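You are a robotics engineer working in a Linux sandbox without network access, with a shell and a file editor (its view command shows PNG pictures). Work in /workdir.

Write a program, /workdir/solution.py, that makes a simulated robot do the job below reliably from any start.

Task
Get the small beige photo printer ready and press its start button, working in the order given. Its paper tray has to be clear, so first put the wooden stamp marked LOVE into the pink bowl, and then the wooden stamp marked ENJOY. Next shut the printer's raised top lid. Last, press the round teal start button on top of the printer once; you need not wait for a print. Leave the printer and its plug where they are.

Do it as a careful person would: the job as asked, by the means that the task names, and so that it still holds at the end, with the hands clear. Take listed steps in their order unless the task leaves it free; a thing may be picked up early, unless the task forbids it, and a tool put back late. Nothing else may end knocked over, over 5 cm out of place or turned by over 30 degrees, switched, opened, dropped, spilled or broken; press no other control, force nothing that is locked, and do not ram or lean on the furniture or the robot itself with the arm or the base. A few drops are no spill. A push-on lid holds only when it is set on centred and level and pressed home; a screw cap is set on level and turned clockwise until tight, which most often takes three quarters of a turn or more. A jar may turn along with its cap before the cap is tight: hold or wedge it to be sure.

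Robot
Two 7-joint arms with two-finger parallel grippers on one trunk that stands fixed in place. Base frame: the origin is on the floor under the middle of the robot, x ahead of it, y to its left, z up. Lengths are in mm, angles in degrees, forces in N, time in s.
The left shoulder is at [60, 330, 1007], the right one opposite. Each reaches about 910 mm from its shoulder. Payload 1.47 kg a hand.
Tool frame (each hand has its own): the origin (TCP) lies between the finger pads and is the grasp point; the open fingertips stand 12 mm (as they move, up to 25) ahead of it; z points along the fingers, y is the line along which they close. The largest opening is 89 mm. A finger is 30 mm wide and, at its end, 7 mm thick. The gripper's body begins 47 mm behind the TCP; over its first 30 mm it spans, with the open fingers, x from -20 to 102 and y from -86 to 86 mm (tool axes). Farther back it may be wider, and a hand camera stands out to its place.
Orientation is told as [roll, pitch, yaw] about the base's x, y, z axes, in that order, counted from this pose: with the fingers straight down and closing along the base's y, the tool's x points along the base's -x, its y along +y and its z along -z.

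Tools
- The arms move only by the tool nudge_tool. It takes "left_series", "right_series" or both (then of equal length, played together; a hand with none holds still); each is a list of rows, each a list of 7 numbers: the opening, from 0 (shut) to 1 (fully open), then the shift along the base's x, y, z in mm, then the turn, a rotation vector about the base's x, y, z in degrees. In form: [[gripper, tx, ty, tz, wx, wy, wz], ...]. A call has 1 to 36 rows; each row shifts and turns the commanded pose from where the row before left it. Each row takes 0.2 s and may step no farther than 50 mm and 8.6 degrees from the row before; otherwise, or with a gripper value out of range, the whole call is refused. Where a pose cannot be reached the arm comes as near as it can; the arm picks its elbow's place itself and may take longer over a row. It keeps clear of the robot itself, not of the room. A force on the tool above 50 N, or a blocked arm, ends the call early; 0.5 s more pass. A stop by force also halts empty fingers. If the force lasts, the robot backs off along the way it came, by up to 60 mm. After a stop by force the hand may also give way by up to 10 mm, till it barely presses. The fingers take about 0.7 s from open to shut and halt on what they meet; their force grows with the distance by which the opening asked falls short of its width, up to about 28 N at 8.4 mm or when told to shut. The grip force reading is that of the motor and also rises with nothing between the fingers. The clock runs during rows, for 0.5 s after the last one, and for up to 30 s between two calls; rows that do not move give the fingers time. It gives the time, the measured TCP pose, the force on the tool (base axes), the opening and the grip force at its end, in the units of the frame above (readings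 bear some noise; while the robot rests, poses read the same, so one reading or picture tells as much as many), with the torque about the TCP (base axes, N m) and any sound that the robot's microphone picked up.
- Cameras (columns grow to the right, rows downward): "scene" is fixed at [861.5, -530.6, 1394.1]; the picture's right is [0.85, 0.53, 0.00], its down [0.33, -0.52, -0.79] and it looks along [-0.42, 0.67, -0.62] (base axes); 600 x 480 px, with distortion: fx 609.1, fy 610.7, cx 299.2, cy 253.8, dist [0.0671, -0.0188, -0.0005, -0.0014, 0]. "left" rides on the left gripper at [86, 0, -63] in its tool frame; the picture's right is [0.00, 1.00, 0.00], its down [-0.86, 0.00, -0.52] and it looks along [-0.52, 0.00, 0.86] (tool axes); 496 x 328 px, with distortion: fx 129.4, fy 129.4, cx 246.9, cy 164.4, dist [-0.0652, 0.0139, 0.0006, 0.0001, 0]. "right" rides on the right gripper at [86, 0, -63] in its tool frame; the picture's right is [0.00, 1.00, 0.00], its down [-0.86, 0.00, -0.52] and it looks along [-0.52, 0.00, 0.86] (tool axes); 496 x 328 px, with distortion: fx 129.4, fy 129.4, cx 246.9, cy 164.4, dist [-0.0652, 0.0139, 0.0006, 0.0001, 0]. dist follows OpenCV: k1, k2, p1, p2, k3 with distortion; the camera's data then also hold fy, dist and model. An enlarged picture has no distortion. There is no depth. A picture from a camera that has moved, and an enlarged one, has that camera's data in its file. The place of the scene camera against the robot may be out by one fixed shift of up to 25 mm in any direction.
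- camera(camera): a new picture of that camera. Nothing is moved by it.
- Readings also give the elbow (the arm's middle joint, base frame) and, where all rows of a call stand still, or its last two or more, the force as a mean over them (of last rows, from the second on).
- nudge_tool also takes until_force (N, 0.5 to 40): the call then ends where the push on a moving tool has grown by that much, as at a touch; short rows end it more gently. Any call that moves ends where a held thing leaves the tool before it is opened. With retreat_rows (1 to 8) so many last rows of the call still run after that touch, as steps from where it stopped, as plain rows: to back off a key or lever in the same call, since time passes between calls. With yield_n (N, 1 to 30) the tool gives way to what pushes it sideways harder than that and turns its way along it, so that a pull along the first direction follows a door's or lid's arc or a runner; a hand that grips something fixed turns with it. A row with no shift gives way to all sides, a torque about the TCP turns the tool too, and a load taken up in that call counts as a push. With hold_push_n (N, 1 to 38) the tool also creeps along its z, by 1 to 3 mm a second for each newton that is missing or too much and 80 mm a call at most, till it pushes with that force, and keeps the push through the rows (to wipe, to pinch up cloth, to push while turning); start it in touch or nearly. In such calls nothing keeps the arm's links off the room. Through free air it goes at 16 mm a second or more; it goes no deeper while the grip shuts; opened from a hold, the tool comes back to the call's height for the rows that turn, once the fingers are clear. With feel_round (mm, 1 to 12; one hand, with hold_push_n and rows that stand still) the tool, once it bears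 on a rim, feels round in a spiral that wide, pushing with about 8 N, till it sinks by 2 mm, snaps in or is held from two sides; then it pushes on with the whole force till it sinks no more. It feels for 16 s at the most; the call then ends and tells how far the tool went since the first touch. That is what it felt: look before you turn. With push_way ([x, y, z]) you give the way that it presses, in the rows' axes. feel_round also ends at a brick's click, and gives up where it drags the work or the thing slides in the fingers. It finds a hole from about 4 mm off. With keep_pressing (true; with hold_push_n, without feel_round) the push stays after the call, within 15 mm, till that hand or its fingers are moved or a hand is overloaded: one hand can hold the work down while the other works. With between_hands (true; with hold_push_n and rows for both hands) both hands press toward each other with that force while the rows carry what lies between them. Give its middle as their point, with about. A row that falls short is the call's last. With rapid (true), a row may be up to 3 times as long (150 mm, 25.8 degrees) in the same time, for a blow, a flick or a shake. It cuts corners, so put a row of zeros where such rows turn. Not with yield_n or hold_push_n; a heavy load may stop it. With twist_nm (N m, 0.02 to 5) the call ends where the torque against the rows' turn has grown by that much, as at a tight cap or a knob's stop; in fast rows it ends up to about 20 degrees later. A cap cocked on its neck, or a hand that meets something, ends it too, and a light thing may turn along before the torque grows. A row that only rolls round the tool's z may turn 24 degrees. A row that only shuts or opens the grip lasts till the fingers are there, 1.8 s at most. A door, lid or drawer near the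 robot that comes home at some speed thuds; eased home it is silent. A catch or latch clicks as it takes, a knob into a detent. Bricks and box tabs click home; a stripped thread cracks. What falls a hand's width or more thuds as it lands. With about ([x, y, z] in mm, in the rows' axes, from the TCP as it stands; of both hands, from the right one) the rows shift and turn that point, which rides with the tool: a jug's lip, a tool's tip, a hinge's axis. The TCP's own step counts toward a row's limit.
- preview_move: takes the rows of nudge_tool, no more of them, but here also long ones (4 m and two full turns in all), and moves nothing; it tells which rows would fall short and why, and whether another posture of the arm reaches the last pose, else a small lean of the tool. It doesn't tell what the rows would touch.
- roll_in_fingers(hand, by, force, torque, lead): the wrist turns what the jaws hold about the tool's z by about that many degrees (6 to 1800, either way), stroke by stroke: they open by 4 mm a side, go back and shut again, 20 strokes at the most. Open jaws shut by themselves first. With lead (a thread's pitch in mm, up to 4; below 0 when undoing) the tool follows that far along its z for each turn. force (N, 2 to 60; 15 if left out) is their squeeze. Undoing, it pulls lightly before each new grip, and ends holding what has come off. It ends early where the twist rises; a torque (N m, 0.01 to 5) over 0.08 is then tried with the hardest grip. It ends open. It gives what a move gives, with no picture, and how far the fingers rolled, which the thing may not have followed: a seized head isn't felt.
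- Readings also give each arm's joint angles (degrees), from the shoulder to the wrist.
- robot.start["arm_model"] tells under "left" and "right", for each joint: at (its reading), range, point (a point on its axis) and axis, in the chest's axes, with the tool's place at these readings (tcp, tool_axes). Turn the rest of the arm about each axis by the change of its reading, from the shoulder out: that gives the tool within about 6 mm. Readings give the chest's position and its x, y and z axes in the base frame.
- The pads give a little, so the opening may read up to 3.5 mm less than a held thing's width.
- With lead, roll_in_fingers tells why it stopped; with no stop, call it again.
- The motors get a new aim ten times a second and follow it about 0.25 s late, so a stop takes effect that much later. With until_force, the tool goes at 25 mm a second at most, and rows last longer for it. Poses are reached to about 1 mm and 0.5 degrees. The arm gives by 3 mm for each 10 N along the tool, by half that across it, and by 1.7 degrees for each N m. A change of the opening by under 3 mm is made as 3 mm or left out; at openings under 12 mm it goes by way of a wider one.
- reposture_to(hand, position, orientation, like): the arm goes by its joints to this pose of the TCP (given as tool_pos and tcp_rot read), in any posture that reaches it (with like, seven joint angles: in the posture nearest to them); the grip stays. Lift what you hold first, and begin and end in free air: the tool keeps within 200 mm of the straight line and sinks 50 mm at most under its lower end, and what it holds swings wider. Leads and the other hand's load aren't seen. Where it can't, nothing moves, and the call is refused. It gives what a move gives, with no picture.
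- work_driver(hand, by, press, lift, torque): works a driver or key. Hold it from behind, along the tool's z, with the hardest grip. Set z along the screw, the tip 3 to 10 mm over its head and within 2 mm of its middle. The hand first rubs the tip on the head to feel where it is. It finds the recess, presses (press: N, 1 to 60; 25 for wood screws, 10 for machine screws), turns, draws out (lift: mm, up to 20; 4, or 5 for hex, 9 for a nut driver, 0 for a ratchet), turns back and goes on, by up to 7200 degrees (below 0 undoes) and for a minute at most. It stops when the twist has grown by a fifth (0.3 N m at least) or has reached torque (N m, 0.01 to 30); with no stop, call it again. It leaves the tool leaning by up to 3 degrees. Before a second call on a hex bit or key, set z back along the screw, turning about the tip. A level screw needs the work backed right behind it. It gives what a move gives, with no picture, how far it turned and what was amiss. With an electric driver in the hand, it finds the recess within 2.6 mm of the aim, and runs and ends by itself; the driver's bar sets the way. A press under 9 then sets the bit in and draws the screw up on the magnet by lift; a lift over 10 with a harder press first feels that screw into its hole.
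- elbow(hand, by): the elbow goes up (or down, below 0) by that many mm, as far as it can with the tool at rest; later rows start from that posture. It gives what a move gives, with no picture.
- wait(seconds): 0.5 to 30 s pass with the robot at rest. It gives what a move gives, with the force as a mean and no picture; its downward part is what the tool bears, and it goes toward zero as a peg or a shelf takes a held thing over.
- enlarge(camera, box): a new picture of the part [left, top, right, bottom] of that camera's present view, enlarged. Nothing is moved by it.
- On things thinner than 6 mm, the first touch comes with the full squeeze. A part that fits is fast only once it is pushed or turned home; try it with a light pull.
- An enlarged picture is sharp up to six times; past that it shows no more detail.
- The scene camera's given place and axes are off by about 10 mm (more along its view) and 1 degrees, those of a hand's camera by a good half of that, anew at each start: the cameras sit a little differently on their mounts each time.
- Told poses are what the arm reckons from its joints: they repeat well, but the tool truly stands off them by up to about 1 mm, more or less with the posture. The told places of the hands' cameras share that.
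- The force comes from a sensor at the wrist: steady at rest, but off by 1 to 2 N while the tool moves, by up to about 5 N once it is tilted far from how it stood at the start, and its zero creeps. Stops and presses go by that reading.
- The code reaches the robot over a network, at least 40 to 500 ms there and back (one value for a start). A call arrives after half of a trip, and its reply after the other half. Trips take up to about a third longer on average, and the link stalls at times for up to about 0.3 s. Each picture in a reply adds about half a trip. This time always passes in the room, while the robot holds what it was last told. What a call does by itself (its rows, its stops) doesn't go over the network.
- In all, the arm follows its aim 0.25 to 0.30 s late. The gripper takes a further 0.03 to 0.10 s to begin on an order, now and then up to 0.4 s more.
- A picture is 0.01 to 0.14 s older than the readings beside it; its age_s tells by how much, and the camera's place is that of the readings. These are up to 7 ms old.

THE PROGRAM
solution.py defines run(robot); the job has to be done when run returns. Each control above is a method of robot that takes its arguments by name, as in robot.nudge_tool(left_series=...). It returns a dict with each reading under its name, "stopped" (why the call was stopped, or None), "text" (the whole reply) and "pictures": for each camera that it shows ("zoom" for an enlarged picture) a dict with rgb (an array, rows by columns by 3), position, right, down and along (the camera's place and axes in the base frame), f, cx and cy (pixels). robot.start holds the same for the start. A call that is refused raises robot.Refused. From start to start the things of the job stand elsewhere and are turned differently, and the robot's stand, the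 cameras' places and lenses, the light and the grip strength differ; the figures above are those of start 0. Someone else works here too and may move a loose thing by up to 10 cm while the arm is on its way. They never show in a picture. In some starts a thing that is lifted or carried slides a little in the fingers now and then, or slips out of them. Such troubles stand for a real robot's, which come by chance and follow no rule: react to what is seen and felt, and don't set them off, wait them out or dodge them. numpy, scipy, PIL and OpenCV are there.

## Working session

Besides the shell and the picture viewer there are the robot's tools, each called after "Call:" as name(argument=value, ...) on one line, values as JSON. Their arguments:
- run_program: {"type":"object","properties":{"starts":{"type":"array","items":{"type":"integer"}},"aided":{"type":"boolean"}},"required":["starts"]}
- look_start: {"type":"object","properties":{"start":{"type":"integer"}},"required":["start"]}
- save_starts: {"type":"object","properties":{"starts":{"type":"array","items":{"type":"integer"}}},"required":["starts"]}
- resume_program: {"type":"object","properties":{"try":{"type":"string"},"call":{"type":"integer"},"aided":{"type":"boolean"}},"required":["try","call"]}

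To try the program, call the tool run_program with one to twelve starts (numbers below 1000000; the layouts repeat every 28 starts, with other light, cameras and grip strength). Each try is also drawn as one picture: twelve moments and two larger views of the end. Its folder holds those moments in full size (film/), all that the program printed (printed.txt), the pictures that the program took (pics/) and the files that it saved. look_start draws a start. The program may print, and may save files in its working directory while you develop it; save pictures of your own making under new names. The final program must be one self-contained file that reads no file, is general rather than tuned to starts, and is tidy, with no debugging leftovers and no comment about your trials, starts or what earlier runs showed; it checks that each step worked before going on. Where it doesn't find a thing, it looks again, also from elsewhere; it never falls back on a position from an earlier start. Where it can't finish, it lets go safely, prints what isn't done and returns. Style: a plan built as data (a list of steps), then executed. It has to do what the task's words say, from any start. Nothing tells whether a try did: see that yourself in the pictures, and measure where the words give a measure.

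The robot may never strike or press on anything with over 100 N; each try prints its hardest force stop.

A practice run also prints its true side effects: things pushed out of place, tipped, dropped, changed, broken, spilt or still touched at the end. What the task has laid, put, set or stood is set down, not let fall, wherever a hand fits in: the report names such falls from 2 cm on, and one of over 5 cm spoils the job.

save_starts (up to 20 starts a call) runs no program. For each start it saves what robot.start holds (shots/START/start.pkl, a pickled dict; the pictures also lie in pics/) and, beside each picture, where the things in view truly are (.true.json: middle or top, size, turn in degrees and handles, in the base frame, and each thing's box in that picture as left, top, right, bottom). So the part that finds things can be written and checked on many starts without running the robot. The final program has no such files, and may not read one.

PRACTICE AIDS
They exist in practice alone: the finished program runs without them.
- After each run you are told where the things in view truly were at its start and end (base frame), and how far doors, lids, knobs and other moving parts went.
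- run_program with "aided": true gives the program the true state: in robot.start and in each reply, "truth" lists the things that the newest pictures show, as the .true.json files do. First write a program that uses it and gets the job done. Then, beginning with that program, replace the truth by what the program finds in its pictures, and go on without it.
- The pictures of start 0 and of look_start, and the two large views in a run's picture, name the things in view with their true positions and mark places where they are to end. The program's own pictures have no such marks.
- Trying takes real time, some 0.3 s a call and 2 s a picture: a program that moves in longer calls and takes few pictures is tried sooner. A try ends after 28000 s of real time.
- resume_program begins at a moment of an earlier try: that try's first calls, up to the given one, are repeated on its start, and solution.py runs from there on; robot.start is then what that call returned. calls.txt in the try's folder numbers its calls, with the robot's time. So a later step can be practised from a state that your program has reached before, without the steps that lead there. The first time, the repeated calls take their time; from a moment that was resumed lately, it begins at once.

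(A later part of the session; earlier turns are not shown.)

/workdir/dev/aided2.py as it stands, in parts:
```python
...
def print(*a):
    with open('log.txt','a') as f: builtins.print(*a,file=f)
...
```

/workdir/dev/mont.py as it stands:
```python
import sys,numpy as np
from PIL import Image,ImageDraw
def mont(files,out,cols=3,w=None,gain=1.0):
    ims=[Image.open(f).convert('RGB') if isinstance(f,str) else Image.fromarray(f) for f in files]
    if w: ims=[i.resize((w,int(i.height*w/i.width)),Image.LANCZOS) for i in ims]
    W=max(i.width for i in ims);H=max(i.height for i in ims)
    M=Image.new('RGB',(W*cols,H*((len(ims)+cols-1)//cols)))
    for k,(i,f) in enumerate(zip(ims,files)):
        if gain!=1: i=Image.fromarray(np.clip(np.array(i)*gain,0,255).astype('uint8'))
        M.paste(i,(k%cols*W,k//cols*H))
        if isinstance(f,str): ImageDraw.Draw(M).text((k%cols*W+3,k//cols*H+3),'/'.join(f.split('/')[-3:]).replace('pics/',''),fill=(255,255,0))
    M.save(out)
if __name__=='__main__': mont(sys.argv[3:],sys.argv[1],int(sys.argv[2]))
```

View /tmp/m.png

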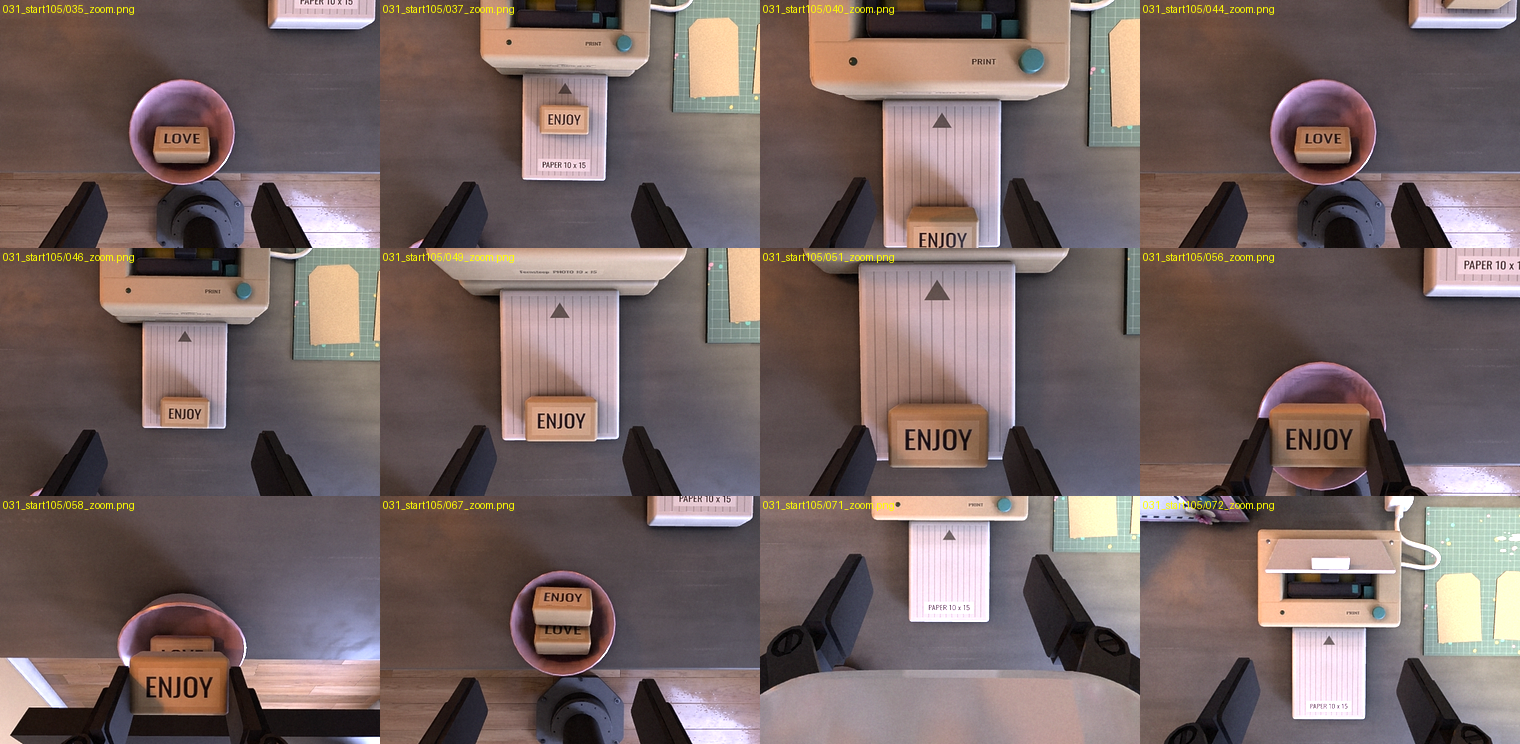

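View /workdir/runs/031_start105/film.png

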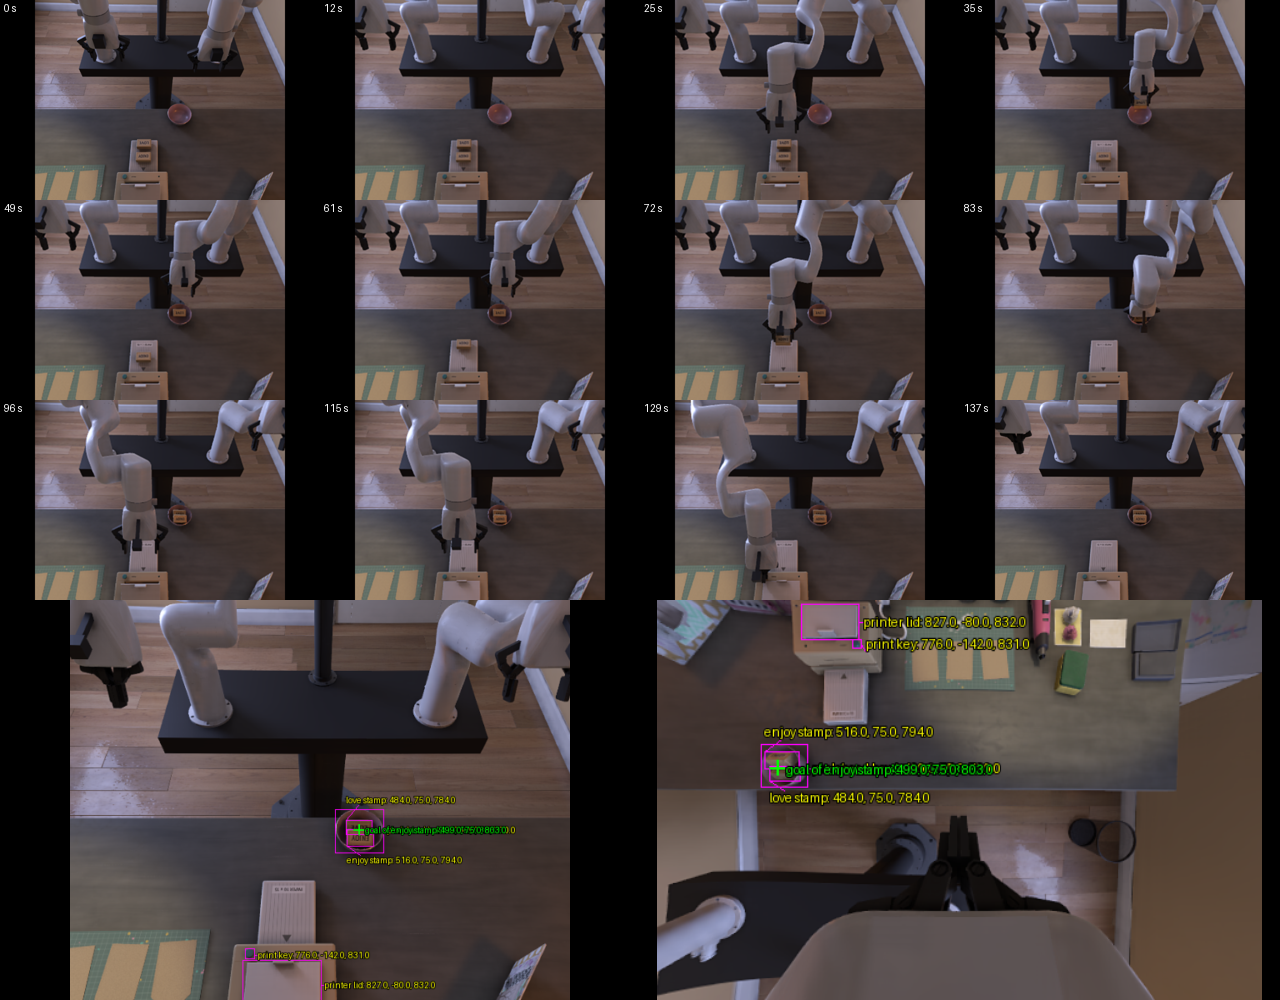

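Call:
run_program(starts=[99,117,118,119,120,121,122,123,124,125,126,127])

```text
start 99: the program ran to its end; ended at 151 s after 85 calls; force stops 0; side effects: none; picture: runs/032_start99/film.png
truly, at the start (base frame, mm): love stamp middle [640.0, -130.0, 799.0], turned -90.0 degrees; pink bead bowl middle [647.0, 220.0, 780.0], turned 126.0 degrees; enjoy stamp middle [695.0, -130.0, 799.0], turned -90.0 degrees; printer lid middle [839.0, -130.0, 859.0], turned to 44.7 degrees (shut 0.0, open 100.0); print key middle [776.0, -192.0, 831.0], slid to -0.0 (shut 0.0, open 3.0)
truly, at the end (base frame, mm): love stamp middle [634.0, 225.0, 784.0], turned -111.0 degrees; pink bead bowl middle [648.0, 219.0, 780.0], turned 126.0 degrees; enjoy stamp middle [664.0, 213.0, 794.0], turned -110.0 degrees; printer lid middle [827.0, -130.0, 832.0], turned to -0.0 degrees (shut 0.0, open 100.0); print key middle [776.0, -192.0, 831.0], slid to -0.0 (shut 0.0, open 3.0)
truly, parts that move: printer lid turns from 0 (shut) to 100 (open) degrees: 44.7 at the start, -0 to 44.7 on the way, -0 at the end; print key slides from 0 (shut) to 3 (open) mm: -0 at the start, -0 to 3 on the way, -0 at the end; pink page turns from 0 (shut) to 186 (open) degrees: 10.6 at the start, 10.6 to 10.6 on the way, 10.6 at the end; teal page turns from 0 (shut) to 182 (open) degrees: 6.8 at the start, 6.8 to 6.8 on the way, 6.8 at the end; gold dotted page turns from 0 (shut) to 178 (open) degrees: 3.2 at the start, 3.2 to 3.2 on the way, 3.2 at the end; album cover turns from 0 (shut) to 194 (open) degrees: 139.3 at the start, 139.3 to 139.3 on the way, 139.3 at the end; lamp button slides from 0 (shut) to 4 (open) mm: -0 at the start, -0 to -0 on the way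, -0 at the end
Done.

start 117: the program ran to its end; ended at 125 s after 72 calls; force stops 0; side effects: none; picture: runs/032_start117/film.png
truly, at the start (base frame, mm): love stamp middle [640.0, -130.0, 799.0], turned -90.0 degrees; pink bead bowl middle [505.0, -62.0, 780.0], turned 64.0 degrees; enjoy stamp middle [695.0, -130.0, 799.0], turned -90.0 degrees; printer lid middle [839.0, -130.0, 859.0], turned to 44.7 degrees (shut 0.0, open 100.0); print key middle [776.0, -192.0, 831.0], slid to -0.0 (shut 0.0, open 3.0)
truly, at the end (base frame, mm): love stamp middle [491.0, -62.0, 784.0], turned -92.0 degrees; pink bead bowl middle [506.0, -62.0, 780.0], turned 64.0 degrees; enjoy stamp middle [524.0, -63.0, 795.0], turned -92.0 degrees; printer lid middle [827.0, -130.0, 832.0], turned to -0.0 degrees (shut 0.0, open 100.0); print key middle [776.0, -192.0, 831.0], slid to -0.0 (shut 0.0, open 3.0)
truly, parts that move: printer lid turns from 0 (shut) to 100 (open) degrees: 44.7 at the start, -0 to 44.7 on the way, -0 at the end; print key slides from 0 (shut) to 3 (open) mm: -0 at the start, -0 to 3 on the way, -0 at the end; pink page turns from 0 (shut) to 186 (open) degrees: 10.6 at the start, 10.6 to 10.6 on the way, 10.6 at the end; teal page turns from 0 (shut) to 182 (open) degrees: 6.8 at the start, 6.8 to 6.8 on the way, 6.8 at the end; gold dotted page turns from 0 (shut) to 178 (open) degrees: 3.2 at the start, 3.2 to 3.2 on the way, 3.2 at the end; album cover turns from 0 (shut) to 194 (open) degrees: 139.3 at the start, 139.3 to 139.3 on the way, 139.3 at the end
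Done.

start 118: the program ran to its end; ended at 150 s after 71 calls; force stops 0; side effects: none; picture: runs/032_start118/film.png
truly, at the start (base frame, mm): love stamp middle [590.0, -80.0, 799.0], turned -90.0 degrees; pink bead bowl middle [573.0, 337.0, 780.0], turned 72.0 degrees; enjoy stamp middle [645.0, -80.0, 799.0], turned -90.0 degrees; printer lid middle [789.0, -80.0, 859.0], turned to 44.7 degrees (shut 0.0, open 100.0); print key middle [726.0, -142.0, 831.0], slid to -0.0 (shut 0.0, open 3.0)
truly, at the end (base frame, mm): love stamp middle [563.0, 328.0, 784.0], turned -49.0 degrees; pink bead bowl middle [574.0, 337.0, 780.0], turned 72.0 degrees; enjoy stamp middle [587.0, 348.0, 795.0], turned -49.0 degrees; printer lid middle [777.0, -80.0, 832.0], turned to -0.0 degrees (shut 0.0, open 100.0); print key middle [726.0, -142.0, 831.0], slid to -0.0 (shut 0.0, open 3.0)
truly, parts that move: printer lid turns from 0 (shut) to 100 (open) degrees: 44.7 at the start, -0 to 44.7 on the way, -0 at the end; print key slides from 0 (shut) to 3 (open) mm: -0 at the start, -0 to 3 on the way, -0 at the end; pink page turns from 0 (shut) to 186 (open) degrees: 10.6 at the start, 10.6 to 10.6 on the way, 10.6 at the end; teal page turns from 0 (shut) to 182 (open) degrees: 6.8 at the start, 6.8 to 6.8 on the way, 6.8 at the end; gold dotted page turns from 0 (shut) to 178 (open) degrees: 3.2 at the start, 3.2 to 3.2 on the way, 3.2 at the end; album cover turns from 0 (shut) to 194 (open) degrees: 139.3 at the start, 139.3 to 139.3 on the way, 139.3 at the end; lamp button slides from 0 (shut) to 4 (open) mm: -0 at the start, -0 to -0 on the way, -0 at the end
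Done.

start 119: the program ran to its end; ended at 146 s after 73 calls; force stops 0; side effects: none; picture: runs/032_start119/film.png
truly, at the start (base frame, mm): love stamp middle [640.0, -30.0, 799.0], turned -90.0 degrees; pink bead bowl middle [550.0, 329.0, 780.0], turned 136.0 degrees; enjoy stamp middle [695.0, -30.0, 799.0], turned -90.0 degrees; printer lid middle [839.0, -30.0, 859.0], turned to 44.7 degrees (shut 0.0, open 100.0); print key middle [776.0, -92.0, 831.0], slid to -0.0 (shut 0.0, open 3.0)
truly, at the end (base frame, mm): love stamp middle [539.0, 320.0, 784.0], turned -50.0 degrees; pink bead bowl middle [550.0, 329.0, 780.0], turned 136.0 degrees; enjoy stamp middle [564.0, 340.0, 795.0], turned -50.0 degrees; printer lid middle [827.0, -30.0, 832.0], turned to -0.0 degrees (shut 0.0, open 100.0); print key middle [776.0, -92.0, 831.0], slid to -0.0 (shut 0.0, open 3.0)
truly, parts that move: printer lid turns from 0 (shut) to 100 (open) degrees: 44.7 at the start, -0 to 44.7 on the way, -0 at the end; print key slides from 0 (shut) to 3 (open) mm: -0 at the start, -0 to 3 on the way, -0 at the end; pink page turns from 0 (shut) to 186 (open) degrees: 10.6 at the start, 10.6 to 10.6 on the way, 10.6 at the end; teal page turns from 0 (shut) to 182 (open) degrees: 6.8 at the start, 6.8 to 6.8 on the way, 6.8 at the end; gold dotted page turns from 0 (shut) to 178 (open) degrees: 3.2 at the start, 3.2 to 3.2 on the way, 3.2 at the end; album cover turns from 0 (shut) to 194 (open) degrees: 139.3 at the start, 139.3 to 139.3 on the way, 139.3 at the end
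Done.

start 120: the program ran to its end; ended at 130 s after 74 calls; force stops 0; side effects: none; picture: runs/032_start120/film.png
truly, at the start (base frame, mm): love stamp middle [640.0, -80.0, 799.0], turned -90.0 degrees; pink bead bowl middle [596.0, 185.0, 780.0], turned 113.0 degrees; enjoy stamp middle [695.0, -80.0, 799.0], turned -90.0 degrees; printer lid middle [839.0, -80.0, 859.0], turned to 44.7 degrees (shut 0.0, open 100.0); print key middle [776.0, -142.0, 831.0], slid to -0.0 (shut 0.0, open 3.0)
truly, at the end (base frame, mm): love stamp middle [583.0, 191.0, 784.0], turned -115.0 degrees; pink bead bowl middle [596.0, 184.0, 780.0], turned 113.0 degrees; enjoy stamp middle [613.0, 176.0, 795.0], turned -117.0 degrees; printer lid middle [827.0, -80.0, 832.0], turned to -0.0 degrees (shut 0.0, open 100.0); print key middle [776.0, -142.0, 831.0], slid to -0.0 (shut 0.0, open 3.0)
truly, parts that move: printer lid turns from 0 (shut) to 100 (open) degrees: 44.7 at the start, -0 to 44.7 on the way, -0 at the end; print key slides from 0 (shut) to 3 (open) mm: -0 at the start, -0 to 3 on the way, -0 at the end; pink page turns from 0 (shut) to 186 (open) degrees: 10.6 at the start, 10.6 to 10.6 on the way, 10.6 at the end; gold dotted page turns from 0 (shut) to 178 (open) degrees: 3.2 at the start, 3.2 to 3.2 on the way, 3.2 at the end; album cover turns from 0 (shut) to 194 (open) degrees: 139.3 at the start, 139.3 to 139.3 on the way, 139.3 at the end; teal page turns from 0 (shut) to 182 (open) degrees: 6.8 at the start, 6.8 to 6.8 on the way, 6.8 at the end
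Done.

start 121: the program ran to its end; ended at 140 s after 72 calls; force stops 0; side effects: none; picture: runs/032_start121/film.png
truly, at the start (base frame, mm): love stamp middle [590.0, -130.0, 799.0], turned -90.0 degrees; pink bead bowl middle [529.0, 57.0, 780.0], turned 124.0 degrees; enjoy stamp middle [645.0, -130.0, 799.0], turned -90.0 degrees; printer lid middle [789.0, -130.0, 859.0], turned to 44.7 degrees (shut 0.0, open 100.0); print key middle [726.0, -192.0, 831.0], slid to -0.0 (shut 0.0, open 3.0); blank chipboard tag middle [738.0, -340.0, 764.0], turned -87.0 degrees
truly, at the end (base frame, mm): love stamp middle [515.0, 59.0, 784.0], turned -101.0 degrees; pink bead bowl middle [530.0, 57.0, 780.0], turned 124.0 degrees; enjoy stamp middle [547.0, 53.0, 795.0], turned -102.0 degrees; printer lid middle [777.0, -130.0, 832.0], turned to -0.0 degrees (shut 0.0, open 100.0); print key middle [726.0, -192.0, 831.0], slid to -0.0 (shut 0.0, open 3.0)
truly, parts that move: printer lid turns from 0 (shut) to 100 (open) degrees: 44.7 at the start, -0 to 44.7 on the way, -0 at the end; print key slides from 0 (shut) to 3 (open) mm: -0 at the start, -0 to 3 on the way, -0 at the end; album cover turns from 0 (shut) to 194 (open) degrees: 139.3 at the start, 139.3 to 139.3 on the way, 139.3 at the end; pink page turns from 0 (shut) to 186 (open) degrees: 10.6 at the start, 10.6 to 10.6 on the way, 10.6 at the end; teal page turns from 0 (shut) to 182 (open) degrees: 6.8 at the start, 6.8 to 6.8 on the way, 6.8 at the end; gold dotted page turns from 0 (shut) to 178 (open) degrees: 3.2 at the start, 3.2 to 3.2 on the way, 3.2 at the end
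Done.

start 122: the program ran to its end; ended at 133 s after 72 calls; force stops 0; side effects: none; picture: runs/032_start122/film.png
truly, at the start (base frame, mm): love stamp middle [640.0, -80.0, 799.0], turned -90.0 degrees; pink bead bowl middle [538.0, 126.0, 780.0], turned 27.0 degrees; enjoy stamp middle [695.0, -80.0, 799.0], turned -90.0 degrees; printer lid middle [839.0, -80.0, 859.0], turned to 44.7 degrees (shut 0.0, open 100.0); print key middle [776.0, -142.0, 831.0], slid to -0.0 (shut 0.0, open 3.0)
truly, at the end (base frame, mm): love stamp middle [526.0, 129.0, 784.0], turned -104.0 degrees; pink bead bowl middle [541.0, 125.0, 780.0], turned 27.0 degrees; enjoy stamp middle [557.0, 122.0, 793.0], turned -103.0 degrees; printer lid middle [827.0, -80.0, 832.0], turned to -0.0 degrees (shut 0.0, open 100.0); print key middle [776.0, -142.0, 831.0], slid to -0.0 (shut 0.0, open 3.0)
truly, parts that move: printer lid turns from 0 (shut) to 100 (open) degrees: 44.7 at the start, -0 to 44.7 on the way, -0 at the end; print key slides from 0 (shut) to 3 (open) mm: -0 at the start, -0 to 3 on the way, -0 at the end; pink page turns from 0 (shut) to 186 (open) degrees: 10.6 at the start, 10.6 to 10.6 on the way, 10.6 at the end; teal page turns from 0 (shut) to 182 (open) degrees: 6.8 at the start, 6.8 to 6.8 on the way, 6.8 at the end; gold dotted page turns from 0 (shut) to 178 (open) degrees: 3.2 at the start, 3.2 to 3.2 on the way, 3.2 at the end; album cover turns from 0 (shut) to 194 (open) degrees: 139.3 at the start, 139.3 to 139.3 on the way, 139.3 at the end
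Done.

start 123: the program ran to its end; ended at 141 s after 70 calls; force stops 0; side effects: none; picture: runs/032_start123/film.png
truly, at the start (base frame, mm): love stamp middle [590.0, -30.0, 799.0], turned -90.0 degrees; pink bead bowl middle [562.0, 143.0, 780.0], turned 85.0 degrees; enjoy stamp middle [645.0, -30.0, 799.0], turned -90.0 degrees; printer lid middle [789.0, -30.0, 859.0], turned to 44.7 degrees (shut 0.0, open 100.0); print key middle [726.0, -92.0, 831.0], slid to -0.0 (shut 0.0, open 3.0)
truly, at the end (base frame, mm): love stamp middle [555.0, 136.0, 783.0], turned -41.0 degrees; pink bead bowl middle [565.0, 146.0, 780.0], turned 85.0 degrees; enjoy stamp middle [577.0, 159.0, 795.0], turned -41.0 degrees; printer lid middle [777.0, -30.0, 832.0], turned to -0.0 degrees (shut 0.0, open 100.0); print key middle [726.0, -92.0, 831.0], slid to -0.0 (shut 0.0, open 3.0)
truly, parts that move: printer lid turns from 0 (shut) to 100 (open) degrees: 44.7 at the start, -0 to 44.7 on the way, -0 at the end; print key slides from 0 (shut) to 3 (open) mm: -0 at the start, -0 to 3 on the way, -0 at the end; pink page turns from 0 (shut) to 186 (open) degrees: 10.6 at the start, 10.6 to 10.6 on the way, 10.6 at the end; teal page turns from 0 (shut) to 182 (open) degrees: 6.8 at the start, 6.8 to 6.8 on the way, 6.8 at the end; gold dotted page turns from 0 (shut) to 178 (open) degrees: 3.2 at the start, 3.2 to 3.2 on the way, 3.2 at the end; album cover turns from 0 (shut) to 194 (open) degrees: 139.3 at the start, 139.3 to 139.3 on the way, 139.3 at the end
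Done.

start 124: the program ran to its end; ended at 178 s after 81 calls; force stops 0; side effects: none; picture: runs/032_start124/film.png
truly, at the start (base frame, mm): love stamp middle [640.0, -80.0, 799.0], turned -90.0 degrees; pink bead bowl middle [664.0, 90.0, 780.0], turned -4.0 degrees; enjoy stamp middle [695.0, -80.0, 799.0], turned -90.0 degrees; printer lid middle [839.0, -80.0, 859.0], turned to 44.7 degrees (shut 0.0, open 100.0); print key middle [776.0, -142.0, 831.0], slid to -0.0 (shut 0.0, open 3.0)
truly, at the end (base frame, mm): love stamp middle [655.0, 80.0, 784.0], turned -41.0 degrees; pink bead bowl middle [665.0, 90.0, 780.0], turned -5.0 degrees; enjoy stamp middle [676.0, 103.0, 795.0], turned -41.0 degrees; printer lid middle [827.0, -80.0, 832.0], turned to -0.0 degrees (shut 0.0, open 100.0); print key middle [776.0, -142.0, 831.0], slid to -0.0 (shut 0.0, open 3.0)
truly, parts that move: printer lid turns from 0 (shut) to 100 (open) degrees: 44.7 at the start, -0 to 44.7 on the way, -0 at the end; print key slides from 0 (shut) to 3 (open) mm: -0 at the start, -0 to 3 on the way, -0 at the end; pink page turns from 0 (shut) to 186 (open) degrees: 10.6 at the start, 10.6 to 10.6 on the way, 10.6 at the end; teal page turns from 0 (shut) to 182 (open) degrees: 6.8 at the start, 6.8 to 6.8 on the way, 6.8 at the end; gold dotted page turns from 0 (shut) to 178 (open) degrees: 3.2 at the start, 3.2 to 3.2 on the way, 3.2 at the end; album cover turns from 0 (shut) to 194 (open) degrees: 139.3 at the start, 139.3 to 139.3 on the way, 139.3 at the end
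Trying to put the stamp ENJOY into the bowl: the stamp ENJOY is gone from where it was.
Done.

start 125: the program ran to its end; ended at 173 s after 99 calls; force stops 0; side effects: none; picture: runs/032_start125/film.png
truly, at the start (base frame, mm): love stamp middle [640.0, -80.0, 799.0], turned -90.0 degrees; pink bead bowl middle [601.0, 305.0, 780.0], turned 89.0 degrees; enjoy stamp middle [695.0, -80.0, 799.0], turned -90.0 degrees; printer lid middle [839.0, -80.0, 859.0], turned to 44.7 degrees (shut 0.0, open 100.0); print key middle [776.0, -142.0, 831.0], slid to -0.0 (shut 0.0, open 3.0)
truly, at the end (base frame, mm): love stamp middle [592.0, 309.0, 784.0], turned -113.0 degrees; pink bead bowl middle [601.0, 305.0, 780.0], turned 89.0 degrees; enjoy stamp middle [618.0, 298.0, 797.0], turned -113.0 degrees; printer lid middle [827.0, -80.0, 832.0], turned to -0.0 degrees (shut 0.0, open 100.0); print key middle [776.0, -142.0, 831.0], slid to -0.0 (shut 0.0, open 3.0)
truly, parts that move: printer lid turns from 0 (shut) to 100 (open) degrees: 44.7 at the start, -0 to 44.7 on the way, -0 at the end; print key slides from 0 (shut) to 3 (open) mm: -0 at the start, -0 to 3 on the way, -0 at the end; pink page turns from 0 (shut) to 186 (open) degrees: 10.6 at the start, 10.6 to 10.6 on the way, 10.6 at the end; teal page turns from 0 (shut) to 182 (open) degrees: 6.8 at the start, 6.8 to 6.8 on the way, 6.8 at the end; gold dotted page turns from 0 (shut) to 178 (open) degrees: 3.2 at the start, 3.2 to 3.2 on the way, 3.2 at the end; album cover turns from 0 (shut) to 194 (open) degrees: 139.3 at the start, 139.3 to 139.3 on the way, 139.3 at the end; lamp button slides from 0 (shut) to 4 (open) mm: -0 at the start, -0 to -0 on the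 way, -0 at the end
Trying to put the stamp LOVE into the bowl: the stamp slipped out of the fingers.
Trying to put the stamp LOVE into the bowl: the stamp slipped out of the fingers.
Done.

start 126: the program ran to its end; ended at 130 s after 73 calls; force stops 0; side effects: none; picture: runs/032_start126/film.png
truly, at the start (base frame, mm): love stamp middle [640.0, -80.0, 799.0], turned -90.0 degrees; pink bead bowl middle [512.0, 186.0, 780.0], turned -127.0 degrees; enjoy stamp middle [695.0, -80.0, 799.0], turned -90.0 degrees; printer lid middle [839.0, -80.0, 859.0], turned to 44.7 degrees (shut 0.0, open 100.0); print key middle [776.0, -142.0, 831.0], slid to -0.0 (shut 0.0, open 3.0)
truly, at the end (base frame, mm): love stamp middle [502.0, 186.0, 784.0], turned -97.0 degrees; pink bead bowl middle [517.0, 185.0, 780.0], turned -126.0 degrees; enjoy stamp middle [534.0, 183.0, 794.0], turned -98.0 degrees; printer lid middle [827.0, -80.0, 832.0], turned to -0.0 degrees (shut 0.0, open 100.0); print key middle [776.0, -142.0, 831.0], slid to -0.0 (shut 0.0, open 3.0)
truly, parts that move: printer lid turns from 0 (shut) to 100 (open) degrees: 44.7 at the start, -0 to 44.7 on the way, -0 at the end; print key slides from 0 (shut) to 3 (open) mm: -0 at the start, -0 to 3 on the way, -0 at the end; pink page turns from 0 (shut) to 186 (open) degrees: 10.6 at the start, 10.6 to 10.6 on the way, 10.6 at the end; teal page turns from 0 (shut) to 182 (open) degrees: 6.8 at the start, 6.8 to 6.8 on the way, 6.8 at the end; gold dotted page turns from 0 (shut) to 178 (open) degrees: 3.2 at the start, 3.2 to 3.2 on the way, 3.2 at the end; album cover turns from 0 (shut) to 194 (open) degrees: 139.3 at the start, 139.3 to 139.3 on the way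, 139.3 at the end
Done.

start 127: the program ran to its end; ended at 156 s after 73 calls; force stops 0; side effects: none; picture: runs/032_start127/film.png
truly, at the start (base frame, mm): love stamp middle [640.0, -130.0, 799.0], turned -90.0 degrees; pink bead bowl middle [647.0, 220.0, 780.0], turned 126.0 degrees; enjoy stamp middle [695.0, -130.0, 799.0], turned -90.0 degrees; printer lid middle [839.0, -130.0, 859.0], turned to 44.7 degrees (shut 0.0, open 100.0); print key middle [776.0, -192.0, 831.0], slid to -0.0 (shut 0.0, open 3.0); blank chipboard tag middle [788.0, -340.0, 764.0], turned -87.0 degrees; blank chipboard tag middle [792.0, -435.0, 764.0], turned -92.0 degrees; photo printer middle [749.0, -130.0, 794.0], turned -90.0 degrees; craft mat middle [830.0, -435.0, 761.0], turned -90.0 degrees; blank chipboard tag middle [796.0, -530.0, 764.0], turned -85.0 degrees; ink ribbon cassette middle [829.0, -130.0, 814.0], turned -90.0 degrees; photo printer cord middle [872.0, -256.0, 781.0]
truly, at the end (base frame, mm): love stamp middle [633.0, 224.0, 784.0], turned -111.0 degrees; pink bead bowl middle [647.0, 219.0, 780.0], turned 125.0 degrees; enjoy stamp middle [663.0, 212.0, 794.0], turned -111.0 degrees; printer lid middle [827.0, -130.0, 832.0], turned to -0.0 degrees (shut 0.0, open 100.0); print key middle [776.0, -192.0, 831.0], slid to -0.0 (shut 0.0, open 3.0)
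truly, parts that move: printer lid turns from 0 (shut) to 100 (open) degrees: 44.7 at the start, -0 to 44.7 on the way, -0 at the end; print key slides from 0 (shut) to 3 (open) mm: -0 at the start, -0 to 3 on the way, -0 at the end; pink page turns from 0 (shut) to 186 (open) degrees: 10.6 at the start, 10.6 to 10.6 on the way, 10.6 at the end; teal page turns from 0 (shut) to 182 (open) degrees: 6.8 at the start, 6.8 to 6.8 on the way, 6.8 at the end; gold dotted page turns from 0 (shut) to 178 (open) degrees: 3.2 at the start, 3.2 to 3.2 on the way, 3.2 at the end; album cover turns from 0 (shut) to 194 (open) degrees: 139.3 at the start, 139.3 to 139.3 on the way, 139.3 at the end; lamp button slides from 0 (shut) to 4 (open) mm: -0 at the start, -0 to -0 on the way, -0 at the end
Done.
```

```bash
cd /workdir; md5sum solution.py runs/032_start125/solution.py; python3 - <<'E'
import sys,glob
sys.path.insert(0,'dev')
from mont import mont
a=sorted(glob.glob('runs/032_start125/pics/*_zoom.png'))
b=sorted(glob.glob('runs/032_start124/pics/*_zoom.png'))
print(len(a),len(b))
mont(a[5:21]+b[10:14],'/tmp/m.png',5,w=310,gain=1.8)
E
```

```text
54e8a99c5895dc40950eff7e0c4c14c8  solution.py
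54e8a99c5895dc40950eff7e0c4c14c8  runs/032_start125/solution.py
31 25
```

View /tmp/m.png

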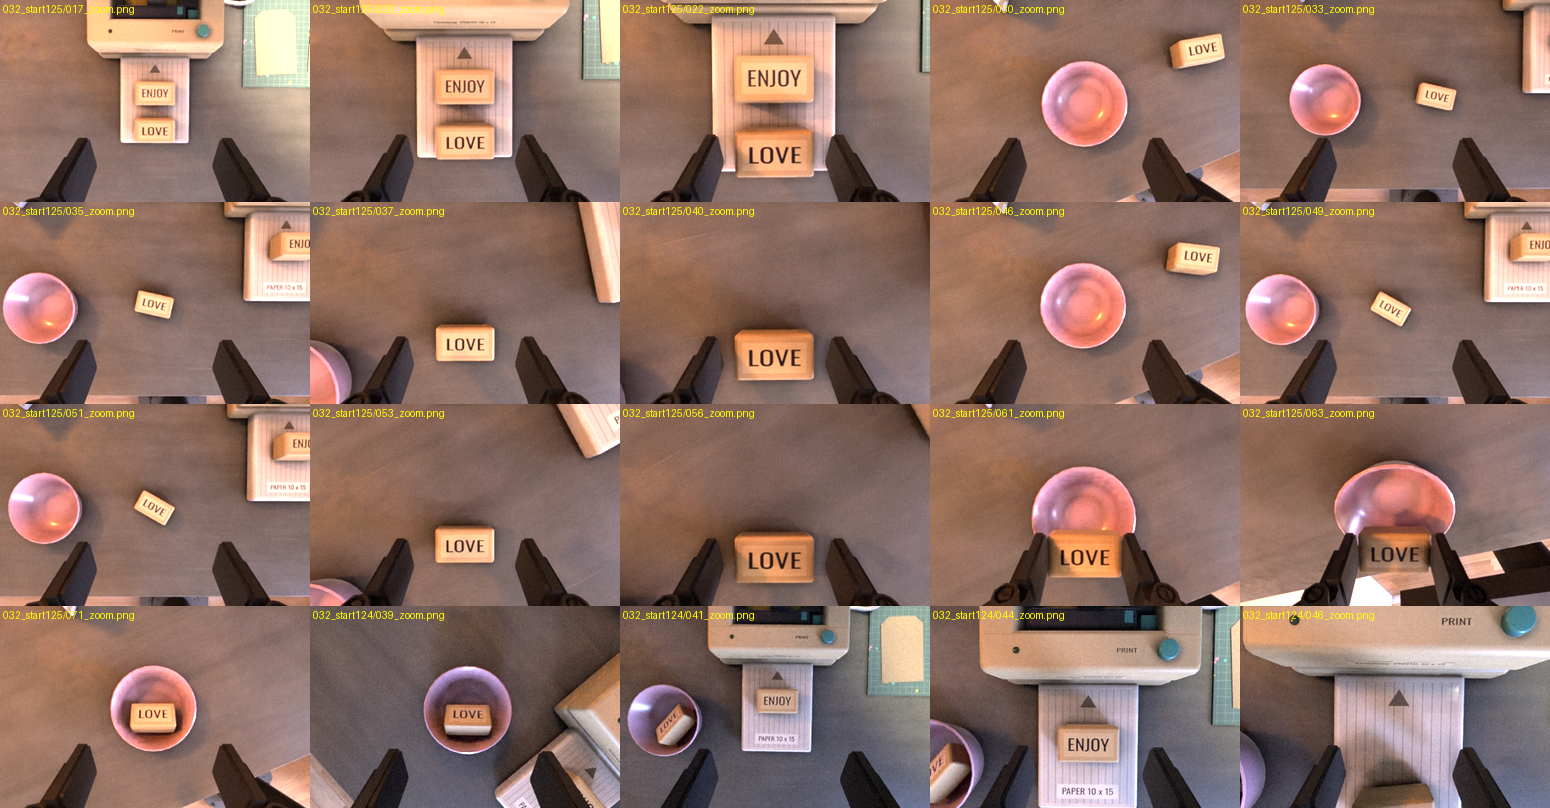

